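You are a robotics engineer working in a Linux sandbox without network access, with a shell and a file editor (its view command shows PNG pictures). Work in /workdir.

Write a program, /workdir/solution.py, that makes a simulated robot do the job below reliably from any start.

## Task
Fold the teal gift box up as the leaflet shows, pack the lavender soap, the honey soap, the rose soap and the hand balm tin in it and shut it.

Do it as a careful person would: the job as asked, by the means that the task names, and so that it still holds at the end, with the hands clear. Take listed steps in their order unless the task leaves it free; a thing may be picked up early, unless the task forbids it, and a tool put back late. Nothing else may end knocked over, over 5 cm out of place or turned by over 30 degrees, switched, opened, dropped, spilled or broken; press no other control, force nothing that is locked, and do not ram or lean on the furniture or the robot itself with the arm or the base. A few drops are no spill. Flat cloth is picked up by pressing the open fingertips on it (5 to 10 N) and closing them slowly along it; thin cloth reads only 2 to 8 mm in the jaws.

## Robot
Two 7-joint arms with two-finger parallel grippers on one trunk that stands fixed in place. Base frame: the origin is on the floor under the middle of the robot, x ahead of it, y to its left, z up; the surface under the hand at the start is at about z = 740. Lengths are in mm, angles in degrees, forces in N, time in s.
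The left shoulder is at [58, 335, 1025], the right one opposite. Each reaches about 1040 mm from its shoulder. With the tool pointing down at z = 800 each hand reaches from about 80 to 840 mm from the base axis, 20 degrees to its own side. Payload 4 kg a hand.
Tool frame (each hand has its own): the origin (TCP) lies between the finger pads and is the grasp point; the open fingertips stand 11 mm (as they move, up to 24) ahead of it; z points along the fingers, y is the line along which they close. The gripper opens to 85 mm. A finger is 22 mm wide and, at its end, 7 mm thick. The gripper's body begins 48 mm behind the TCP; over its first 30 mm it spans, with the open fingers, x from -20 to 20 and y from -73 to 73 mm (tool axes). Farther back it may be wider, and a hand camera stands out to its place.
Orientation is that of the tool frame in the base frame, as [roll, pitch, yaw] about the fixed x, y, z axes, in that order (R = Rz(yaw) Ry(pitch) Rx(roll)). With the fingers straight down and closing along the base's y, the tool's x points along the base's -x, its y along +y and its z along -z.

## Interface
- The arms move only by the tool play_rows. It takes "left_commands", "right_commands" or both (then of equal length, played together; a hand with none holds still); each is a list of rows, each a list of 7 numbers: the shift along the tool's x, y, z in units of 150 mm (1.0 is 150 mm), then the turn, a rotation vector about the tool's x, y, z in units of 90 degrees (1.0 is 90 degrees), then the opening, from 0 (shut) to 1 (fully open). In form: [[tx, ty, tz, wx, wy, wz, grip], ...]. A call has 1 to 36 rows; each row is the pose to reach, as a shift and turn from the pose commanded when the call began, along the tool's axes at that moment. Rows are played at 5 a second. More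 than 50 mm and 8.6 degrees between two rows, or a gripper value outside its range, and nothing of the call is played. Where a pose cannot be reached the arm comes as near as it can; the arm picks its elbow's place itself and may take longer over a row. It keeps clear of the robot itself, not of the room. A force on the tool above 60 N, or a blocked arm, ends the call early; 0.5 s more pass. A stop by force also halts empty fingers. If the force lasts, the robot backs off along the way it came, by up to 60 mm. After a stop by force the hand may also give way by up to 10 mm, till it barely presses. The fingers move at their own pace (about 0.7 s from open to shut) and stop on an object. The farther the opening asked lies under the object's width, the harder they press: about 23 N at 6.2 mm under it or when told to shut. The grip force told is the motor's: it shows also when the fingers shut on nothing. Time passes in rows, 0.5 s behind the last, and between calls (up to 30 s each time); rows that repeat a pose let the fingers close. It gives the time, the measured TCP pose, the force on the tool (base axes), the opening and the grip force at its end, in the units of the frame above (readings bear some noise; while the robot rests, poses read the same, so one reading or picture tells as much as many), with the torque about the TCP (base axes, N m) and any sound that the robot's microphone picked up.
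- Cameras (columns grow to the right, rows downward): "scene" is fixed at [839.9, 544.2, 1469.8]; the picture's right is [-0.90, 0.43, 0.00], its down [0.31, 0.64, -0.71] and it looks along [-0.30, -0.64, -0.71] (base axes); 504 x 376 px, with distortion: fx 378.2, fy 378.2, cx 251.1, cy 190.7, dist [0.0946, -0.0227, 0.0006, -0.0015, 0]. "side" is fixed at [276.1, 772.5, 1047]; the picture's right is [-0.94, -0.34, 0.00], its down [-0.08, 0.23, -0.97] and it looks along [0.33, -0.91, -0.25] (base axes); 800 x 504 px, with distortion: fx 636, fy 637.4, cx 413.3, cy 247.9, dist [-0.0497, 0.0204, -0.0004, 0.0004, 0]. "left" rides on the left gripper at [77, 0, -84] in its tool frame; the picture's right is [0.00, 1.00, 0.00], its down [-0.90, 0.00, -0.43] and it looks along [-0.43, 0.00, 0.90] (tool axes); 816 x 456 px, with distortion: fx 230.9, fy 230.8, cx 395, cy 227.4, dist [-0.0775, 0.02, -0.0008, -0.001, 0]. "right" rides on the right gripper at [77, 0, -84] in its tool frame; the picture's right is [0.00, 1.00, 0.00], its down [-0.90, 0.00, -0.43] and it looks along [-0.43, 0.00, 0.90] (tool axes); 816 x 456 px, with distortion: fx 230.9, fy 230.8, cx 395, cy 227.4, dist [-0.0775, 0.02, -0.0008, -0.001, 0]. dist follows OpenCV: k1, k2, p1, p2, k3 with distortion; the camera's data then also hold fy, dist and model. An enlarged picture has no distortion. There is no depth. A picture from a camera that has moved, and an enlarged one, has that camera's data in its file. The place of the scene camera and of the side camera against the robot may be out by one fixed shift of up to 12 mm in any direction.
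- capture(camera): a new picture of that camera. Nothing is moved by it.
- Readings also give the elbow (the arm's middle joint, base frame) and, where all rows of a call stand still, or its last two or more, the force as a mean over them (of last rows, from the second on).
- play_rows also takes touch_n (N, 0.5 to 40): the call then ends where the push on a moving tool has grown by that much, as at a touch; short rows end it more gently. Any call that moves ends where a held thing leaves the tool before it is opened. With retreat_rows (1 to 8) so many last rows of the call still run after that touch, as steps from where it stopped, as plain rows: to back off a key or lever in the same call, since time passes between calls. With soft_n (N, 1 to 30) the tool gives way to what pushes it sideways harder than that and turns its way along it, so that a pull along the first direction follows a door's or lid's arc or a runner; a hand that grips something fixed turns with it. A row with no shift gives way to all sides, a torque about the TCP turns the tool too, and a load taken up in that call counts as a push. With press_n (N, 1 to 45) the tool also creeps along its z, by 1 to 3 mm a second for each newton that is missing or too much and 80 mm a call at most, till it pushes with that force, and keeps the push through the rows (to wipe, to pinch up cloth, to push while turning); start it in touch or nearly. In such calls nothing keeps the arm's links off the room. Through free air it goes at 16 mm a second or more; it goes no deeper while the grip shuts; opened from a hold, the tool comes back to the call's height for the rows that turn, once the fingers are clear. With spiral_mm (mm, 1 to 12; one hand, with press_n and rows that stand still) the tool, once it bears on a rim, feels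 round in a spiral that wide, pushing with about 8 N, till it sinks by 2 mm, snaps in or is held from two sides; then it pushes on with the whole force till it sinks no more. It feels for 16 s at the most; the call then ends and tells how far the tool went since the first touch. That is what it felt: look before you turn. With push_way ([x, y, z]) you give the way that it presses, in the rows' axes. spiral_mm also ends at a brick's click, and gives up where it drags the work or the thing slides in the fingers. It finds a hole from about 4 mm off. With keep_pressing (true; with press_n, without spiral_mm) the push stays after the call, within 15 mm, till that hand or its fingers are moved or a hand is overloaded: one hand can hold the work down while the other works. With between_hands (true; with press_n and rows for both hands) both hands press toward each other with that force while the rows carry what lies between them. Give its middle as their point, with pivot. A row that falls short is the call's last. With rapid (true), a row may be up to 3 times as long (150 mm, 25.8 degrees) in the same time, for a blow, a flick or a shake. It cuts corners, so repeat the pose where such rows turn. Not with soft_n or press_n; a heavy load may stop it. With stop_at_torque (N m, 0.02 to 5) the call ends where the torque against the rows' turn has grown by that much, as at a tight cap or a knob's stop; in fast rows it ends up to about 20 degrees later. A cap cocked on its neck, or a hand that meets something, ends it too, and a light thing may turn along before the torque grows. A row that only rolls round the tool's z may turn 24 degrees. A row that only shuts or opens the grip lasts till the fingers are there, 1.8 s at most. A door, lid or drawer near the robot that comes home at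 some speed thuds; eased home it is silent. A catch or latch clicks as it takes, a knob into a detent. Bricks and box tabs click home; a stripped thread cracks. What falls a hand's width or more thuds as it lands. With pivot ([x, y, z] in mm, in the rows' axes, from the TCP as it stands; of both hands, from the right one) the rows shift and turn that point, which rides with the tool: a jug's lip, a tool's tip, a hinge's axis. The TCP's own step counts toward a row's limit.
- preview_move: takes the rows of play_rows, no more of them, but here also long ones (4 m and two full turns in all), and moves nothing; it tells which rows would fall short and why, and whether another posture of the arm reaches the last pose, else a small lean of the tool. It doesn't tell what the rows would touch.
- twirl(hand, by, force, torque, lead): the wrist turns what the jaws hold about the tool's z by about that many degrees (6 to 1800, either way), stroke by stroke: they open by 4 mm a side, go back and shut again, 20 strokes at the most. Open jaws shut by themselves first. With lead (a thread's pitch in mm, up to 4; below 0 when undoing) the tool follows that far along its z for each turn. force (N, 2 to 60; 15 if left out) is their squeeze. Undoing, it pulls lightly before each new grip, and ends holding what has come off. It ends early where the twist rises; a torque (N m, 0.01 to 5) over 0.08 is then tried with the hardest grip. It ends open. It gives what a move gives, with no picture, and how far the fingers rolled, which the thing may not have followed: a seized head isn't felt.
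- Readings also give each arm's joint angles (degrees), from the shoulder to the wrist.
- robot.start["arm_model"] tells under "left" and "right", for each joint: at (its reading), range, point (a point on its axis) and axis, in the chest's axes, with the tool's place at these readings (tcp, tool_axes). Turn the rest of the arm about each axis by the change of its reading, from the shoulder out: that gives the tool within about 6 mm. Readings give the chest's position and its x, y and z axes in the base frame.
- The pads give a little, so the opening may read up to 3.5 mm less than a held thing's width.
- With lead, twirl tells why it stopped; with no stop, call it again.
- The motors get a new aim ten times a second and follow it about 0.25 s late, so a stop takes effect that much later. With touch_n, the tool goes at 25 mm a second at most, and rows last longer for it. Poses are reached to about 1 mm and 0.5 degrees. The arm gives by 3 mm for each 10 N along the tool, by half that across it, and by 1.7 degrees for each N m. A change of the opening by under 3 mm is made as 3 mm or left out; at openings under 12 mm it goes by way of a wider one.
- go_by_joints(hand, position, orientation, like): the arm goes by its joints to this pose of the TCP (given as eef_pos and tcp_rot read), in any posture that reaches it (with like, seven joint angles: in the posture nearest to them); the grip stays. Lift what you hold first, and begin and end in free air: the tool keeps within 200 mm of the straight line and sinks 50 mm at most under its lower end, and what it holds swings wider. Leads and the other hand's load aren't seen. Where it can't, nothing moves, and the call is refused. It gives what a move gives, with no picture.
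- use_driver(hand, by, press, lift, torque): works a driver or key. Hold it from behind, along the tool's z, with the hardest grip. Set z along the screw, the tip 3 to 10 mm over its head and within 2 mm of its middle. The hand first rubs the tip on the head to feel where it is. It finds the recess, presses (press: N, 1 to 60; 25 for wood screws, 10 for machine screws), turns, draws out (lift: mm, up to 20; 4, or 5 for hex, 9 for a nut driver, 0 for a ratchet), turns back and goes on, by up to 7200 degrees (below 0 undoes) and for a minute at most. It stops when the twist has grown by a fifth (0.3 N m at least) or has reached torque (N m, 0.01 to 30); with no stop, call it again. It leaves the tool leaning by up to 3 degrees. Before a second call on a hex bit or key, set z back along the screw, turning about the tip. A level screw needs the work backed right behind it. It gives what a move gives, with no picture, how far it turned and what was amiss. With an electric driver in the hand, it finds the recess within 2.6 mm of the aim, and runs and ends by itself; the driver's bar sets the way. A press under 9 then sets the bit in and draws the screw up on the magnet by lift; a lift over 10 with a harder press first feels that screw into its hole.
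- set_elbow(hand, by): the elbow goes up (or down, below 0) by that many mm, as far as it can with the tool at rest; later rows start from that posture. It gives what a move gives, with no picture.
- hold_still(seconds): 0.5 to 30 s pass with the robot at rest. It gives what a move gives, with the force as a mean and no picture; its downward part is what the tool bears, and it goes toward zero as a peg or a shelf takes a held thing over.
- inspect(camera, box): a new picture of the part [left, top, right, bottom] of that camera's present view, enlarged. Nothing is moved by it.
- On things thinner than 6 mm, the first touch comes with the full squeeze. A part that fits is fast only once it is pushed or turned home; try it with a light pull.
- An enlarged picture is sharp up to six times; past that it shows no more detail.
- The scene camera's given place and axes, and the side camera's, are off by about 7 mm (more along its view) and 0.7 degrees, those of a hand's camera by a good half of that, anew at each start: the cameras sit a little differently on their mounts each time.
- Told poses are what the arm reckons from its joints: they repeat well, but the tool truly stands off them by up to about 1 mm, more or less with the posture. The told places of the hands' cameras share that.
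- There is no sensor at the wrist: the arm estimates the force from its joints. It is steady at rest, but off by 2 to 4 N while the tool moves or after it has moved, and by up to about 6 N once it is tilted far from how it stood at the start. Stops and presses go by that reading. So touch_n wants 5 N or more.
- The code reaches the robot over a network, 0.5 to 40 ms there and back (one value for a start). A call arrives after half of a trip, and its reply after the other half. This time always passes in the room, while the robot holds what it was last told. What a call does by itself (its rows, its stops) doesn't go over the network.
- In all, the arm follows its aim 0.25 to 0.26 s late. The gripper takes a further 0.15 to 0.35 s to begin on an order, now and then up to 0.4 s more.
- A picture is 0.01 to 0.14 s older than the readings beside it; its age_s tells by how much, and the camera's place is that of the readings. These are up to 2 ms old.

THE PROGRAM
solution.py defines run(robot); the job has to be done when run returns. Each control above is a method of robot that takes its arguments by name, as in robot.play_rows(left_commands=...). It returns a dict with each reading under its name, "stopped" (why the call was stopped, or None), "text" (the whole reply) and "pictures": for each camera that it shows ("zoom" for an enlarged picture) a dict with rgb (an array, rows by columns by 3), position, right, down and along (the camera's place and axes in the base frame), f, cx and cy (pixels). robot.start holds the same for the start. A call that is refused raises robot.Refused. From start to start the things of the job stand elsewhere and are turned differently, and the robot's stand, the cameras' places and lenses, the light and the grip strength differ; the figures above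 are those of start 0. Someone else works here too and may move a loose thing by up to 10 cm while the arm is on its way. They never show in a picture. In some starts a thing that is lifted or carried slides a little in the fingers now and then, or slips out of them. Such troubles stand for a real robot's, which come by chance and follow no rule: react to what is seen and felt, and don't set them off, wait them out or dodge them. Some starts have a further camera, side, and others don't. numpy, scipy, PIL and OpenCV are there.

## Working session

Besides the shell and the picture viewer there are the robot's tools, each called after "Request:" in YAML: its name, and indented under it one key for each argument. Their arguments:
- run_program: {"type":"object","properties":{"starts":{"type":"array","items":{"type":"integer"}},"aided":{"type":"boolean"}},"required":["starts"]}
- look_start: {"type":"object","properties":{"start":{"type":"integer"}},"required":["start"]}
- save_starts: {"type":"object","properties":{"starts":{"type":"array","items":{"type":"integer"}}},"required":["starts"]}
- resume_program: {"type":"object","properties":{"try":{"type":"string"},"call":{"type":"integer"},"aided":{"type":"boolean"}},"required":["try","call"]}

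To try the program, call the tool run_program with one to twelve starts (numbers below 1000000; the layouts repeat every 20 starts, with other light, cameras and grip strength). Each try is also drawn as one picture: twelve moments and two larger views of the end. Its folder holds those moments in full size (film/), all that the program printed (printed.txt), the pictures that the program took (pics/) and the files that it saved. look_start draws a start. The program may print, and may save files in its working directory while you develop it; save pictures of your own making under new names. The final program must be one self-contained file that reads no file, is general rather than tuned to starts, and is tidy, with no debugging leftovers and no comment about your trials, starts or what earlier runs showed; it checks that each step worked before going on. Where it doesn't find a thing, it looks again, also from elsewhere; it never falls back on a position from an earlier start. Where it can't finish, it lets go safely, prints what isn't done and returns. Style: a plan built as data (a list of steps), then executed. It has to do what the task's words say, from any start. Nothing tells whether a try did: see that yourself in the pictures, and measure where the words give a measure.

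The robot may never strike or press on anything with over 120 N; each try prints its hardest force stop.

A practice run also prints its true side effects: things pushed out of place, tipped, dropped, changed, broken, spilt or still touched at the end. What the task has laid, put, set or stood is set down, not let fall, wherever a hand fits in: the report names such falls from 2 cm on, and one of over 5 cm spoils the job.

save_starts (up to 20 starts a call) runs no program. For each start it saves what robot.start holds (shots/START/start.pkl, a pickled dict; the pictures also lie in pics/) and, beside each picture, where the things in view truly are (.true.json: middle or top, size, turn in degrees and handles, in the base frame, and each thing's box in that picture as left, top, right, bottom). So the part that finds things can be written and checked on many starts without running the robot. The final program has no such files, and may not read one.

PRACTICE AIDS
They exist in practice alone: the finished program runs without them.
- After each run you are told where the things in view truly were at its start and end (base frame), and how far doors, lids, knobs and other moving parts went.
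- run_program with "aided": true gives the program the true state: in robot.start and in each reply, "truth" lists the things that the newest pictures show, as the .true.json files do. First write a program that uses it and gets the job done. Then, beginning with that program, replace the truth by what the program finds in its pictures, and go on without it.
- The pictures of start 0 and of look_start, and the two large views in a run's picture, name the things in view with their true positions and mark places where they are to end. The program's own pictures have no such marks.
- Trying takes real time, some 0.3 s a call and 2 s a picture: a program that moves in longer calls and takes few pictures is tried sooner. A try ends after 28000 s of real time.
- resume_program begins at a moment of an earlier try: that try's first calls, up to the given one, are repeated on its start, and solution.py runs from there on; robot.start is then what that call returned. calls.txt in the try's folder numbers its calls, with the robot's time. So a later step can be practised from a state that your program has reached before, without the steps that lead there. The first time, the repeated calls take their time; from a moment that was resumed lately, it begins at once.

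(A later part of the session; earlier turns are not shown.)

Request:
run_program:
  starts: [0,1,2,19]
  aided: true

```text
start 0: the program ran to its end; ended at 524 s after 277 calls; force stops 0; side effects: none; picture: runs/050_start0/film.png
truly, at the start (base frame, mm): teal gift box middle [562.0, -71.0, 741.0], turned 8.0 degrees; lavender soap middle [534.0, 323.0, 750.0], turned 78.0 degrees; teal gift box inside top [561.0, -69.0, 743.0], turned 8.0 degrees; honey soap middle [711.0, 193.0, 750.0], turned 38.0 degrees; rose soap middle [530.0, -406.0, 750.0], turned -140.0 degrees; hand balm tin middle [633.0, -309.0, 749.0], turned 16.0 degrees; teal gift box lid flap middle [525.0, 184.0, 741.0], turned to 0.0 degrees (shut 90.0, open 0.0); teal gift box lid middle [537.0, 104.0, 741.0], turned to -0.0 degrees (shut 90.0, open 0.0); teal gift box left lid wing middle [423.0, 90.0, 741.0], turned to 0.0 degrees (shut 90.0, open 0.0); teal gift box right lid wing middle [650.0, 123.0, 741.0], turned to 0.0 degrees (shut 90.0, open 0.0); teal gift box back wall middle [549.0, 19.0, 741.0], turned to -0.0 degrees (shut 90.0, open 0.0); teal gift box left back ear middle [425.0, 1.0, 741.0], turned to 0.0 degrees (shut 90.0, open 0.0); teal gift box left front ear middle [450.0, -180.0, 741.0], turned to -0.0 degrees (shut 90.0, open 0.0); teal gift box right back ear middle [673.0, 36.0, 741.0], turned to 0.0 degrees (shut 90.0, open 0.0); teal gift box inner wall middle [582.0, -214.0, 741.0], turned to -0.0 degrees (shut 90.0, open 0.0); teal gift box wall top middle [578.0, -188.0, 741.0], turned to -0.0 degrees (shut 90.0, open 0.0)
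truly, at the end (base frame, mm): teal gift box middle [529.0, -35.0, 742.0], turned 2.0 degrees; lavender soap middle [530.0, 410.0, 750.0], turned -90.0 degrees; teal gift box inside top [529.0, -33.0, 743.0], turned 2.0 degrees; honey soap middle [661.0, 410.0, 750.0], turned -90.0 degrees; rose soap middle [530.0, -406.0, 750.0], turned -140.0 degrees; hand balm tin middle [633.0, -309.0, 749.0], turned 16.0 degrees; teal gift box left back ear middle [452.0, 29.0, 765.0], turned to 82.7 degrees (shut 90.0, open 0.0); teal gift box right back ear middle [601.0, 34.0, 765.0], turned to 83.6 degrees (shut 90.0, open 0.0); teal gift box left lid wing middle [408.0, 140.0, 742.0], turned to 0.2 degrees (shut 90.0, open 0.0); teal gift box back wall middle [526.0, 56.0, 742.0], turned to -0.0 degrees (shut 90.0, open 0.0); teal gift box lid middle [523.0, 141.0, 742.0], turned to 0.0 degrees (shut 90.0, open 0.0); teal gift box left side middle [428.0, -38.0, 766.0], turned to 90.2 degrees (shut 90.0, open 0.0); teal gift box wall top middle [532.0, -98.0, 790.0], turned to 88.7 degrees (shut 90.0, open 0.0); teal gift box right side middle [630.0, -31.0, 766.0], turned to 91.5 degrees (shut 90.0, open 0.0); teal gift box lid flap middle [520.0, 222.0, 742.0], turned to 0.3 degrees (shut 90.0, open 0.0); teal gift box right lid wing middle [638.0, 148.0, 742.0], turned to 0.2 degrees (shut 90.0, open 0.0)
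truly, parts that move: teal gift box lid flap turns from 90 (shut) to 0 (open) degrees: 0 at the start, 0 to 0.3 on the way, 0.3 at the end; teal gift box lid turns from 90 (shut) to 0 (open) degrees: -0 at the start, -0.4 to 0.1 on the way, 0 at the end; teal gift box left lid wing turns from 90 (shut) to 0 (open) degrees: 0 at the start, 0 to 0.2 on the way, 0.2 at the end; teal gift box right lid wing turns from 90 (shut) to 0 (open) degrees: 0 at the start, 0 to 0.2 on the way, 0.2 at the end; teal gift box back wall turns from 90 (shut) to 0 (open) degrees: -0 at the start, -0.1 to 1.2 on the way, -0 at the end; teal gift box left back ear turns from 90 (shut) to 0 (open) degrees: 0 at the start, -39.6 to 146.1 on the way, 82.7 at the end; teal gift box left front ear turns from 90 (shut) to 0 (open) degrees: -0 at the start, -39.7 to 139.4 on the way, 89.6 at the end; teal gift box right back ear turns from 90 (shut) to 0 (open) degrees: 0 at the start, -31.6 to 147 on the way, 83.6 at the end
Could not make room for the box: a move was cut short: stopped in row 7 (left hand): the held thing left the tool; the commanded pose is now the measured one.
   ^ step 1 call #17
Could not lift the near wing: the near wing slipped off the finger.
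   ^ step 14 call #196
Could not lift the near wing: the near wing slipped off the finger.
   ^ step 14 call #219
Could not lift the near wing: the near wing slipped off the finger.
   ^ step 14 call #245
Could not lift the near wing: the near wing slipped off the finger.
   ^ step 14 call #271
Not done: lift the near wing; lift the far wing; fold the far wing up; fold the near wing up; lift the flap; fold the flap up; fold the back wall up; pack the lavender soap; pack the honey soap; pack the rose soap; pack the hand balm tin; shut the lid.

start 1: the program ran to its end; ended at 755 s after 390 calls; force stops 0; side effects: none; picture: runs/050_start1/film.png
truly, at the start (base frame, mm): teal gift box middle [619.0, -96.0, 741.0], turned 6.0 degrees; lavender soap middle [465.0, 315.0, 750.0], turned -11.0 degrees; teal gift box inside top [619.0, -94.0, 743.0], turned 6.0 degrees; honey soap middle [742.0, 319.0, 750.0], turned -150.0 degrees; rose soap middle [586.0, -377.0, 750.0], turned -81.0 degrees; hand balm tin middle [787.0, -363.0, 749.0], turned 134.0 degrees; teal gift box inner wall middle [633.0, -240.0, 741.0], turned to -0.0 degrees (shut 90.0, open 0.0); teal gift box wall top middle [631.0, -213.0, 741.0], turned to -0.0 degrees (shut 90.0, open 0.0); teal gift box left front ear middle [503.0, -200.0, 741.0], turned to -0.0 degrees (shut 90.0, open 0.0); teal gift box front wall middle [628.0, -186.0, 741.0], turned to -0.0 degrees (shut 90.0, open 0.0); teal gift box lid flap middle [594.0, 160.0, 741.0], turned to 0.0 degrees (shut 90.0, open 0.0); teal gift box left lid wing middle [487.0, 71.0, 741.0], turned to 0.0 degrees (shut 90.0, open 0.0); teal gift box lid middle [602.0, 80.0, 741.0], turned to -0.0 degrees (shut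 90.0, open 0.0); teal gift box left side middle [494.0, -108.0, 741.0], turned to 0.0 degrees (shut 90.0, open 0.0); teal gift box right front ear middle [753.0, -175.0, 741.0], turned to -0.0 degrees (shut 90.0, open 0.0); teal gift box left back ear middle [486.0, -18.0, 741.0], turned to 0.0 degrees (shut 90.0, open 0.0)
truly, at the end (base frame, mm): teal gift box middle [528.0, -35.0, 741.0], turned 0.0 degrees; lavender soap middle [484.0, -5.0, 753.0], turned 0.0 degrees; teal gift box inside top [528.0, -33.0, 743.0], turned 0.0 degrees; honey soap middle [571.0, -5.0, 753.0], turned -180.0 degrees; rose soap middle [482.0, -58.0, 753.0], turned -1.0 degrees; hand balm tin middle [570.0, -59.0, 752.0], turned -106.0 degrees; teal gift box lid middle [528.0, -28.0, 790.0], turned to 92.6 degrees (shut 90.0, open 0.0); teal gift box back wall middle [528.0, 33.0, 766.0], turned to 87.3 degrees (shut 90.0, open 0.0); teal gift box wall top middle [528.0, -99.0, 790.0], turned to 89.6 degrees (shut 90.0, open 0.0); teal gift box left back ear middle [453.0, 28.0, 766.0], turned to 89.4 degrees (shut 90.0, open 0.0); teal gift box right back ear middle [602.0, 29.0, 766.0], turned to 89.4 degrees (shut 90.0, open 0.0); teal gift box front wall middle [528.0, -102.0, 766.0], turned to 89.4 degrees (shut 90.0, open 0.0); teal gift box lid flap middle [528.0, -90.0, 770.0], turned to 87.0 degrees (shut 90.0, open 0.0); teal gift box inner wall middle [528.0, -95.0, 766.0], turned to 89.6 degrees (shut 90.0, open 0.0); teal gift box left lid wing middle [431.0, -31.0, 772.0], turned to 90.0 degrees (shut 90.0, open 0.0); teal gift box right lid wing middle [625.0, -30.0, 772.0], turned to 89.8 degrees (shut 90.0, open 0.0)
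truly, parts that move: teal gift box inner wall turns from 90 (shut) to 0 (open) degrees: -0 at the start, -0.2 to 109.1 on the way, 89.6 at the end; teal gift box wall top turns from 90 (shut) to 0 (open) degrees: -0 at the start, -0 to 97.9 on the way, 89.6 at the end; teal gift box left front ear turns from 90 (shut) to 0 (open) degrees: -0 at the start, -37.4 to 140.7 on the way, 89.6 at the end; teal gift box front wall turns from 90 (shut) to 0 (open) degrees: -0 at the start, -0 to 92.4 on the way, 89.4 at the end; teal gift box lid flap turns from 90 (shut) to 0 (open) degrees: 0 at the start, 0 to 110.6 on the way, 87 at the end; teal gift box left lid wing turns from 90 (shut) to 0 (open) degrees: 0 at the start, 0 to 154.7 on the way, 90 at the end; teal gift box lid turns from 90 (shut) to 0 (open) degrees: -0 at the start, -0.4 to 92.6 on the way, 92.6 at the end; teal gift box left side turns from 90 (shut) to 0 (open) degrees: 0 at the start, 0 to 149.1 on the way, 89.4 at the end
Could not lift the near wing: the near wing slipped off the finger.
   ^ step 14 call #182
Done: the box is folded, packed and shut.

start 2: the program ran to its end; ended at 589 s after 317 calls; force stops 0; side effects: none; picture: runs/050_start2/film.png
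truly, at the start (base frame, mm): teal gift box middle [500.0, -7.0, 741.0], turned -51.0 degrees; lavender soap middle [454.0, 336.0, 750.0], turned 87.0 degrees; teal gift box inside top [501.0, -6.0, 743.0], turned -51.0 degrees; honey soap middle [561.0, 257.0, 750.0], turned -161.0 degrees; rose soap middle [458.0, -249.0, 750.0], turned 154.0 degrees; hand balm tin middle [660.0, -359.0, 749.0], turned 13.0 degrees; teal gift box right front ear middle [507.0, -163.0, 741.0], turned to -0.0 degrees (shut 90.0, open 0.0); teal gift box left lid wing middle [566.0, 195.0, 741.0], turned to 0.0 degrees (shut 90.0, open 0.0); teal gift box left back ear middle [491.0, 147.0, 741.0], turned to 0.0 degrees (shut 90.0, open 0.0); teal gift box right side middle [579.0, -104.0, 741.0], turned to 0.0 degrees (shut 90.0, open 0.0); teal gift box left side middle [421.0, 91.0, 741.0], turned to 0.0 degrees (shut 90.0, open 0.0); teal gift box lid middle [637.0, 104.0, 741.0], turned to -0.0 degrees (shut 90.0, open 0.0); teal gift box back wall middle [570.0, 50.0, 741.0], turned to -0.0 degrees (shut 90.0, open 0.0); teal gift box wall top middle [408.0, -81.0, 741.0], turned to -0.0 degrees (shut 90.0, open 0.0); teal gift box inner wall middle [387.0, -98.0, 741.0], turned to -0.0 degrees (shut 90.0, open 0.0); teal gift box front wall middle [429.0, -64.0, 741.0], turned to -0.0 degrees (shut 90.0, open 0.0)
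truly, at the end (base frame, mm): teal gift box middle [526.0, -27.0, 742.0], turned -3.0 degrees; lavender soap middle [473.0, 412.0, 750.0], turned 90.0 degrees; teal gift box inside top [526.0, -25.0, 743.0], turned -3.0 degrees; honey soap middle [580.0, 410.0, 750.0], turned 91.0 degrees; rose soap middle [472.0, -290.0, 750.0], turned -90.0 degrees; hand balm tin middle [660.0, -359.0, 749.0], turned 13.0 degrees; teal gift box left back ear middle [455.0, 44.0, 766.0], turned to 82.5 degrees (shut 90.0, open 0.0); teal gift box right back ear middle [605.0, 36.0, 766.0], turned to 82.0 degrees (shut 90.0, open 0.0); teal gift box left lid wing middle [421.0, 158.0, 742.0], turned to 1.0 degrees (shut 90.0, open 0.0); teal gift box back wall middle [531.0, 64.0, 742.0], turned to -0.0 degrees (shut 90.0, open 0.0); teal gift box lid middle [536.0, 149.0, 742.0], turned to 0.0 degrees (shut 90.0, open 0.0); teal gift box left side middle [425.0, -21.0, 766.0], turned to 89.9 degrees (shut 90.0, open 0.0); teal gift box wall top middle [522.0, -90.0, 790.0], turned to 89.5 degrees (shut 90.0, open 0.0); teal gift box right side middle [628.0, -33.0, 766.0], turned to 89.2 degrees (shut 90.0, open 0.0); teal gift box lid flap middle [540.0, 230.0, 742.0], turned to 0.0 degrees (shut 90.0, open 0.0); teal gift box right lid wing middle [650.0, 146.0, 742.0], turned to 0.2 degrees (shut 90.0, open 0.0)
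truly, parts that move: teal gift box right front ear turns from 90 (shut) to 0 (open) degrees: -0 at the start, -21.5 to 139.2 on the way, 89.6 at the end; teal gift box left lid wing turns from 90 (shut) to 0 (open) degrees: 0 at the start, -0.1 to 1 on the way, 1 at the end; teal gift box left back ear turns from 90 (shut) to 0 (open) degrees: 0 at the start, -27.9 to 145.5 on the way, 82.5 at the end; teal gift box right side turns from 90 (shut) to 0 (open) degrees: 0 at the start, 0 to 143.9 on the way, 89.2 at the end; teal gift box left side turns from 90 (shut) to 0 (open) degrees: 0 at the start, 0 to 147 on the way, 89.9 at the end; teal gift box lid turns from 90 (shut) to 0 (open) degrees: -0 at the start, -0.4 to 0.1 on the way, 0 at the end; teal gift box back wall turns from 90 (shut) to 0 (open) degrees: -0 at the start, -0.1 to 0.6 on the way, -0 at the end; teal gift box wall top turns from 90 (shut) to 0 (open) degrees: -0 at the start, -0 to 97.3 on the way, 89.5 at the end
Could not lift the near side: the near side slipped off the finger.
   ^ step 3 call #90
Could not lift the near wing: the near wing slipped off the finger.
   ^ step 14 call #236
Could not lift the near wing: the near wing slipped off the finger.
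   ^ step 14 call #263
Could not lift the near wing: the near wing slipped off the finger.
   ^ step 14 call #287
Could not lift the near wing: the near wing slipped off the finger.
   ^ step 14 call #311
Not done: lift the near wing; lift the far wing; fold the far wing up; fold the near wing up; lift the flap; fold the flap up; fold the back wall up; pack the lavender soap; pack the honey soap; pack the rose soap; pack the hand balm tin; shut the lid.

start 19: the program ran to its end; ended at 529 s after 280 calls; force stops 0; side effects: none; picture: runs/050_start19/film.png
truly, at the start (base frame, mm): teal gift box middle [503.0, 40.0, 741.0], turned -100.0 degrees; lavender soap middle [729.0, 345.0, 750.0], turned -58.0 degrees; teal gift box inside top [504.0, 40.0, 743.0], turned -100.0 degrees; honey soap middle [642.0, 313.0, 750.0], turned 173.0 degrees; rose soap middle [557.0, -161.0, 750.0], turned -67.0 degrees; hand balm tin middle [607.0, -330.0, 749.0], turned -123.0 degrees; teal gift box left side middle [525.0, 164.0, 741.0], turned to 0.0 degrees (shut 90.0, open 0.0); teal gift box left front ear middle [434.0, 180.0, 741.0], turned to -0.0 degrees (shut 90.0, open 0.0); teal gift box left back ear middle [614.0, 148.0, 741.0], turned to 0.0 degrees (shut 90.0, open 0.0); teal gift box right side middle [480.0, -83.0, 741.0], turned to 0.0 degrees (shut 90.0, open 0.0); teal gift box right front ear middle [390.0, -67.0, 741.0], turned to -0.0 degrees (shut 90.0, open 0.0); teal gift box right back ear middle [569.0, -99.0, 741.0], turned to 0.0 degrees (shut 90.0, open 0.0); teal gift box front wall middle [413.0, 56.0, 741.0], turned to -0.0 degrees (shut 90.0, open 0.0); teal gift box left lid wing middle [699.0, 122.0, 741.0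], turned to 0.0 degrees (shut 90.0, open 0.0); teal gift box wall top middle [386.0, 61.0, 741.0], turned to -0.0 degrees (shut 90.0, open 0.0); teal gift box inner wall middle [360.0, 66.0, 741.0], turned to -0.0 degrees (shut 90.0, open 0.0)
truly, at the end (base frame, mm): teal gift box middle [524.0, 28.0, 742.0], turned -175.0 degrees; lavender soap middle [729.0, 345.0, 750.0], turned -58.0 degrees; teal gift box inside top [525.0, 26.0, 743.0], turned -175.0 degrees; honey soap middle [642.0, 313.0, 750.0], turned 173.0 degrees; rose soap middle [541.0, -411.0, 750.0], turned 90.0 degrees; hand balm tin middle [650.0, -410.0, 749.0], turned -48.0 degrees; teal gift box right back ear middle [455.0, -46.0, 766.0], turned to 81.8 degrees (shut 90.0, open 0.0); teal gift box left back ear middle [605.0, -32.0, 766.0], turned to 83.7 degrees (shut 90.0, open 0.0); teal gift box right lid wing middle [425.0, -161.0, 742.0], turned to 1.9 degrees (shut 90.0, open 0.0); teal gift box back wall middle [532.0, -63.0, 742.0], turned to -0.0 degrees (shut 90.0, open 0.0); teal gift box lid middle [539.0, -148.0, 742.0], turned to 0.0 degrees (shut 90.0, open 0.0); teal gift box right side middle [423.0, 19.0, 766.0], turned to 89.2 degrees (shut 90.0, open 0.0); teal gift box wall top middle [519.0, 91.0, 790.0], turned to 89.6 degrees (shut 90.0, open 0.0); teal gift box left side middle [626.0, 36.0, 766.0], turned to 89.2 degrees (shut 90.0, open 0.0); teal gift box lid flap middle [546.0, -229.0, 742.0], turned to 0.0 degrees (shut 90.0, open 0.0); teal gift box left lid wing middle [654.0, -141.0, 742.0], turned to 0.2 degrees (shut 90.0, open 0.0)
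truly, parts that move: teal gift box left side turns from 90 (shut) to 0 (open) degrees: 0 at the start, 0 to 145.2 on the way, 89.2 at the end; teal gift box left front ear turns from 90 (shut) to 0 (open) degrees: -0 at the start, -24.9 to 138.7 on the way, 89.6 at the end; teal gift box left back ear turns from 90 (shut) to 0 (open) degrees: 0 at the start, -24.9 to 146.2 on the way, 83.7 at the end; teal gift box right side turns from 90 (shut) to 0 (open) degrees: 0 at the start, 0 to 147.3 on the way, 89.2 at the end; teal gift box right front ear turns from 90 (shut) to 0 (open) degrees: -0 at the start, -32.4 to 139.5 on the way, 89.6 at the end; teal gift box right back ear turns from 90 (shut) to 0 (open) degrees: 0 at the start, -32.4 to 144.3 on the way, 81.8 at the end; teal gift box front wall turns from 90 (shut) to 0 (open) degrees: -0 at the start, -0 to 92.8 on the way, 89.4 at the end; teal gift box left lid wing turns from 90 (shut) to 0 (open) degrees: 0 at the start, 0 to 0.2 on the way, 0.2 at the end
Could not lift the near wing: the near wing slipped off the finger.
   ^ step 14 call #198
Could not lift the near wing: the near wing slipped off the finger.
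   ^ step 14 call #224
Could not lift the near wing: the near wing slipped off the finger.
   ^ step 14 call #249
Could not lift the near wing: the near wing slipped off the finger.
   ^ step 14 call #274
Not done: lift the near wing; lift the far wing; fold the far wing up; fold the near wing up; lift the flap; fold the flap up; fold the back wall up; pack the lavender soap; pack the honey soap; pack the rose soap; pack the hand balm tin; shut the lid.
```

```bash
cd /workdir; wc -l src/*.py; cat dev/mk.sh dev/l.sh; cat src/h_fold.py
```

```text
   66 src/a_base.py
   91 src/b_box.py
  222 src/c_see.py
   72 src/d_items.py
  155 src/e_arms.py
  121 src/f_bench.py
  195 src/g_items.py
  294 src/h_fold.py
   64 src/i_plan.py
 1280 total
#!/bin/bash
# mk.sh final | mk.sh 'python settings' [state file]
cd /workdir
python - "$@" <<'P'
import glob,sys
s='\n\n'.join(open(f).read().strip('\n')+'\n' for f in sorted(glob.glob('src/[a-z]_*.py')))
if sys.argv[1:]!=['final']:
    s+=open('dev/wrap.py').read()
    for a in sys.argv[1:]: s+=(open(a).read() if a.endswith(('.txt','.py')) else a)+'\n'
open('solution.py','w').write(s); compile(s,'solution.py','exec')
P
#!/bin/bash
# l.sh RUNGLOB FROMSTEP [TOSTEP]: part of the log
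for r in /workdir/runs/$1; do echo "== $(basename $r)"; awk -v a=${2:-0} -v b=${3:-99} '/^\[[0-9]+\]/{n=substr($1,2)+0} n>=a&&n<=b' $r/log.txt | cut -c1-${C:-210} | grep -v '^  snap s[0-9]* #[0-9]* at [^=]*$'; done
# ---------------------------------------------------------------- folding

Hold = namedtuple("Hold", "role tip camera opening lean newtons")
ON_FLOOR_FROM_BACK = Hold("back", (0, 35, CARD), TO_FRONT, 50, (0, 30), 35)
ON_FLOOR_FROM_FRONT = Hold("front", (0, 0, CARD), TO_ROBOT, 0, (0, -15), 22)
ON_LID = Hold("front", (0, 135, CARD), TO_BACK, 50, (0, -30), 35)
ON_FRONT_WALL = Hold("front", (0, -67.7, 51), TO_FRONT, 0, (0, -28), 20)


def front_angles(wall, top, inner):
    return {"front wall": wall, "wall top": top, "inner wall": inner}


def bent(name, angle):
    """The angles of the creases when a panel is lifted by its edge; the inner wall hangs on two."""
    return front_angles(0, angle / 2, angle / 2) if name == "inner wall" else {name: angle}


def length_of(name):
    panel = PANELS[name]
    return 45.5 if name == "inner wall" else ((panel.outline - panel.hinge[:2]) @ panel.outward[:2]).max()


def free_edge(name, along, angle):
    return outer_face(name, bent(name, angle), length_of(name), along)[0]


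class Folder(Packer):
    """Folds the box. Card springs back, so each crease is bent well past the angle that it is to keep."""

    def __init__(self, robot):
        super().__init__(robot)
        self.held = None

    def let_go(self):
        """Takes the holding hand off the box."""
        if self.held:
            hand, self.held = self.hand(self.held.role), None
            aim = self.arms.aim[hand]
            self.arms.move(hand, aim.shifted(UP * 25).opened(aim.opening + 10 * bool(aim.opening)), mm=8)
            self.arms.sync(hand)
            self.arms.move(hand, self.arms.aim[hand].raised(100))

    def back_off(self):
        """Frees both hands, wherever a step has left them."""
        if self.arms.carrying:
            self.put_back()
        for hand in HANDS:
            if not (self.held and hand == self.hand(self.held.role)):
                self.arms.sync(hand)
                self.arms.grip(hand, min(self.arms.width(hand) + 12, 85))
                aim = self.arms.aim[hand]
                self.arms.move(hand, aim.shifted(-np.clip(TABLE + 110 - aim.tip[2], 0, 80) * aim.R[:, 2]), mm=12)
        self.let_go()

    def hold(self, hold):
        """Presses the box on the table with one hand and keeps it so; with None, leaves it alone."""
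        if hold == self.held:
            return
        self.let_go()
        if hold is None:
            return
        hand = self.hand(hold.role)
        self.step_aside(HANDS[hand == "left"])

        def above(height):
            return self.pose(hold.tip + UP * height, hold.camera, hold.opening, hold.lean)

        self.travel(hand, above(100 - hold.tip[2]))
        self.look()
        self.arms.go(hand, above(100 - hold.tip[2]), above(16), mm=25)
        if not self.arms.touch(hand, -UP * 26):
            raise Trouble("there is nothing under the holding hand")
        self.held = hold
        self.arms.press(hand, -UP, hold.newtons, [self.arms.aim[hand]] * 6, keep_pressing=True)
        self.look()

    def lifted(self, name):
        """The angle between a panel and the table."""
        return sum(self.box.angles[own] for own in (front_angles(0, 0, 0) if name == "inner wall" else [name]))

    def lift(self, role, name, along, camera, last):
        """Lifts a lying panel by the friction of one finger's pad on its edge, so that fingers can get behind it."""
        hand, outward, first = self.hand(role), PANELS[name].outward, max(self.lifted(name), 0)

        def pad(angle, push, height):
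            edge = free_edge(name, along, angle) - push * outward
            edge[2] += height - free_edge(name, along, first)[2]
            return self.pose(edge - 30 * (outward * cos(5) - UP * sin(5)), camera, 60, 5 * outward[:2])

        if first < 10:
            self.travel(hand, pad(first, -6, 7))
            self.unsure = (name,)
            self.arms.touch(hand, -UP * 13, 5, 1)
            low = min(self.arms.aim[hand].tip[2] - pad(first, 0, 0).tip[2], 1.0) - 1.7
            self.arms.move(hand, pad(first, -6, low), pad(first, 10, low), mm=2.5)
            self.arms.move(hand, *[pad(angle, np.interp(angle, [0, 18, 60], [10, 12, 6]), low)
                                   for angle in span(first + 1.5, last, 3)])
            self.arms.wait(1)
            self.arms.move(hand, pad(last, -12, low), pad(last, -12, low).raised(100), mm=15)
            self.box = self.box.folded(bent(name, 13))
            self.look()
        if self.lifted(name) < 7:
            raise Trouble("the %s slipped off the finger" % name)

    def get_behind(self, hand, name, along):
        """Puts the shut fingers behind a lifted panel and raises it to 55 degrees."""
        outward, first = PANELS[name].outward, self.lifted(name)

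        def behind(angle, gap):
            return self.pose(free_edge(name, along, angle) + (11 + gap) * outward - UP * 11, outward[:2]).raised(1)

        self.travel(hand, behind(first, 10))
        self.unsure = tuple(bent(name, 0))
        self.arms.move(hand, *[behind(angle, -3) for angle in span(first, max(first, 55), 4)], mm=5)

    def fold_up(self, role, name, along, over, dwell, wanted):
        """Stands a lifted panel up and bends it over to the angle `over`."""
        hand, panel, length = self.hand(role), PANELS[name], length_of(name)
        hinge = panel.hinge * [1, 1, 0] + along * abs(panel.outward[[1, 0, 2]])
        height = length * sin(55)

        def at(out, z):
            return self.pose(hinge + (out + 11) * panel.outward + UP * z, panel.outward[:2])

        self.get_behind(hand, name, along)
        if over < 120:
            sweep = [at(CARD / 2 + height / np.tan(np.radians(over)), height)]
        else:
            low = CARD - 0.2 + length * sin(over)
            sweep = [at(-0.6 * length, low), at(length * cos(over) - 7, low)]
        self.arms.move(hand, at(CARD / 2, height), *sweep, mm=4)
        self.arms.wait(dwell)
        self.arms.move(hand, self.arms.aim[hand].shifted(UP * 12), at(-5, length + 12), at(25, length + 45), mm=10)
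        self.check({name: wanted})

    def turn_in(self, role, name, over, wanted):
        """Swings an ear of a standing side in across the end of the floor."""
        hand, panel = self.hand(role), PANELS[name]
        across = np.sign(panel.hinge[0])
        front = role == "front"

        def push(angle, gap=0.0):
            point, normal = outer_face(name, {panel.parent: 90, name: angle}, 42 if front else 37)
            return self.against((vec(*point[:2], 9), normal), (across, 0) if front else TO_ROBOT,
                                front * np.interp(angle, [0, 70], [0, 14]) * normal[:2], gap)

        first = min(self.box.angles[name] - 15, 60) if self.box.angles[name] > 40 else -28
        self.travel(hand, push(first, 8))
        self.unsure = (name,)
        self.arms.move(hand, *[push(angle) for angle in span(first, over, 9)], mm=12)
        self.arms.wait(3)
        self.arms.move(hand, *[push(angle) for angle in span(over - 12, 62, 14)], push(62).raised(95), mm=15)
        self.check({name: wanted})

    def raise_front(self):
        """Rolls the front wall up against the ears, with the wall top and the inner wall bent after it."""
        hand = self.hand("front")

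        def fingers(edge):
            return self.pose(edge + vec(0, -11, 0), TO_FRONT)

        def on_inner(wall, bend, out):
            return outer_face("inner wall", front_angles(wall, bend, bend), out)[0]

        self.get_behind(hand, "inner wall", 0)
        self.arms.move(hand, *[fingers(on_inner(wall, 45, 31)) for wall in span(0, 90, 6)], mm=7)
        self.arms.wait(3)
        back = [fingers(on_inner(wall, bend, 31)) for wall, bend in zip(span(85, 45, 8), span(42, 18, 4.8))]
        self.arms.move(hand, *back, fingers(vec(0, -150, 110)), mm=12)
        self.box = self.box.folded(front_angles(50, 35, 4))
        self.check({"front wall": (30, 50, 92)})

    def tuck_front(self):
        """Folds the inner wall down over the ears and presses it until its tabs click into the floor."""
        hand, clicks = self.hand("front"), self.arms.clicks
        wall, top, inner = (self.box.angles[name] for name in front_angles(0, 0, 0))

        def push(wall, top, gap=0.0):
            return self.against(outer_face("inner wall", front_angles(wall, top, inner), 28), TO_ROBOT,
                                gap=gap, opening=60, finger=TO_BACK)

        def pinch(inside, height, opening):
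            return self.pose((0, inside - opening / 2, height), TO_ROBOT, opening)

        def bend(angle):
            (_, inside, height), _ = outer_face("inner wall", front_angles(90, 90, angle),
                                                np.interp(angle, [0, 45, 70], [26, 28, 38]))
            return pinch(inside, height, inside + 68 + np.interp(angle, [0, 10, 30], [26, 22, 0]))

        self.travel(hand, push(wall - 8, top - 7, 10).shifted(UP * 40), 110)
        self.unsure = tuple(front_angles(0, 0, 0))
        self.arms.move(hand, push(wall - 8, top - 7, 10), *[push(angle, top) for angle in span(wall, 90, 5)],
                       *[push(90, angle) for angle in span(top, 90 - inner, 7.5)], mm=8)
        self.arms.move(hand, *[bend(angle) for angle in span(5, 70, 5) for _ in (0, 1)], mm=8)
        for low in (12, 9, 15):
            self.arms.move(hand, pinch(-42, low, 26), pinch(-42, low, 26), pinch(-46, low, 22), mm=3)
            self.arms.move(hand, *[pinch(-57 - 7 * t, low + 7 * t, 0) for t in np.linspace(0, 1, 12)])
            if self.arms.grip(hand, 0) < 12:
                break
        closed = self.arms.width(hand) < 12
        self.arms.grip(hand, 30)
        self.arms.move(hand, self.arms.aim[hand].raised(70), mm=15)
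        if not closed:
            raise Trouble("the inner wall does not go down")
        self.arms.go(hand, self.pose((0, -61, 66), TO_ROBOT), mm=15)
        self.arms.touch(hand, -UP * 20)
        self.arms.press(hand, -UP, 26, [self.arms.aim[hand]] * 8)
        self.arms.move(hand, self.arms.aim[hand].shifted(UP * 30), mm=10)
        self.arms.go(hand, self.pose((0, -150, 110), TO_ROBOT))
        self.box = self.box.folded({**front_angles(90, 90, 90), "near side": 89, "far side": 89,
                                    "near front ear": 90, "far front ear": 90})
        self.check({"front wall": (82, 90, 98)})
        if self.arms.clicks == clicks:
            raise Trouble("the tabs did not click")

    def raise_back(self):
        """Lifts the lid by a wing until the fingers fit under it, then pushes the back wall upright."""
        hand = self.hand("back")

        def on_wing(wall, opening, away=0.0):
            lid = np.interp(wall, [0, 15], [0, 9])
            point, normal = outer_face("lid", {"back wall": wall, "lid": lid}, 76, 96)
            pose = self.pose(point - 16.4 * normal, TO_FRONT, opening, (0, 28 - wall - lid))
            return pose.shifted(-away * pose.R[:, 2])

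        def under_lid(wall):
            return self.against(outer_face("lid", {"back wall": wall}, 102), TO_FRONT,
                                (0, np.interp(wall, [40, 90], [50, 30])))

        self.unsure = ("back wall",)
        if self.box.angles["back wall"] < 12:
            self.travel(hand, on_wing(0, 56, 70))
            self.arms.go(hand, on_wing(0, 56), mm=20)
            self.arms.grip(hand, 0)
            self.arms.move(hand, *[on_wing(wall, 0) for wall in span(2.5, 42.5, 2.5)], mm=10)
            self.arms.wait(2)
            self.arms.move(hand, *[on_wing(wall, 0) for wall in span(38, 20, 3)], mm=12)
            self.arms.grip(hand, 56)
            self.arms.move(hand, on_wing(20, 56, 55), mm=25)
        behind = under_lid(9).shifted(self.box.way(0, 60, 0))
        self.arms.go(hand, behind.raised(150), behind, under_lid(9), mm=30)
        self.arms.move(hand, *[under_lid(wall) for wall in span(12, 99, 3)], mm=10)
        self.arms.wait(3)
        self.arms.move(hand, *[under_lid(wall) for wall in span(93, 36, 6)], mm=20)
        self.arms.move(hand, self.arms.aim[hand].shifted(self.box.way(0, 70, 0)))
        self.box = self.box.folded({"lid": 5})
        self.check({"back wall": (28, 44, 95)})

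    def shut(self):
        """Brings the lid over with one hand while the other steers its flap in behind the inner wall."""
        hand, helper = self.hand("back"), self.hand("front")
        heel = vec(0, 67.5, 32)

        def on_lid(wall, lid, gap=0.0):
            face = outer_face("lid", {"back wall": wall, "lid": lid}, np.interp(wall + lid, [60, 100], [102, 74]))
            if lid <= 55:
                return self.against(face, TO_ROBOT, (0, 45), gap, 85, TO_FRONT)
            lean = np.degrees(np.arcsin((face[0] - heel) @ face[1] / 85)) + 90 - lid
            return self.pose(heel + 42.5 * vec(0, -cos(lean), sin(lean)), TO_ROBOT, 85, (0, lean))

        def on_flap(lid, flap, gap=0.0):
            out = np.interp(lid, [64, 78], [32, 13])
            point, normal = outer_face("flap", {"back wall": 90, "lid": lid, "flap": flap}, out)
            return self.pose(point + gap * normal - 11 * vec(0, cos(28), sin(28)), TO_FRONT, 0, (0, -28))

        def draw_back(*shifts):
            self.arms.move(helper, *[self.arms.aim[helper].shifted(self.box.way(*by)) for by in shifts], mm=8)
            self.arms.sync(helper)

        first, bend = self.box.angles["back wall"] - 8, np.clip(self.box.angles["lid"], 6, 46)
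        self.travel(hand, on_lid(first, bend - 6, 15).shifted(self.box.way(0, 40, 0)), 130)
        self.unsure = ("back wall", "lid", "flap")
        self.arms.move(hand, *[on_lid(wall, bend) for wall in span(first, 88, 5)],
                       *[on_lid(90, lid) for lid in span(bend + 4, 50, 4)], mm=12)
        self.held = None
        draw_back((0, -14, 10), (0, -50, 20))
        self.arms.move(hand, *[on_lid(90, lid) for lid in span(52, 60, 2)], mm=12)
        self.arms.go(helper, on_flap(60, 45, 10).shifted(self.box.way(0, -30, 0)), on_flap(60, 45, 10), mm=25)
        self.arms.move(helper, *[on_flap(60, flap) for flap in span(50, 114, 6)], mm=8)
        lids = span(61, 78, 1)
        self.arms.together({hand: [on_lid(90, lid) for lid in lids],
                            helper: [on_flap(lid, np.interp(lid, [72, 78], [114, 106])) for lid in lids]})
        draw_back((0, -15, 4), (0, -100, 30))
        self.arms.move(hand, *[on_lid(90, lid) for lid in span(80, 91, 1)], mm=12)
        self.arms.wait(6)
        self.arms.move(hand, self.arms.aim[hand].shifted(self.box.way(0, 6, 10)), mm=2)
        self.arms.move(hand, self.arms.aim[hand].shifted(self.box.way(0, 70, 100)), mm=12)
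        self.arms.wait(4)
        self.box = self.box.folded({"back wall": 89, "flap": 87, "near back ear": 90, "far back ear": 90})
        self.check({"lid": (84, 91, 100)})

    def clear_hands(self):
        self.arms.together({hand: [self.arms.aim[hand].raised(220)] for hand in HANDS})
```

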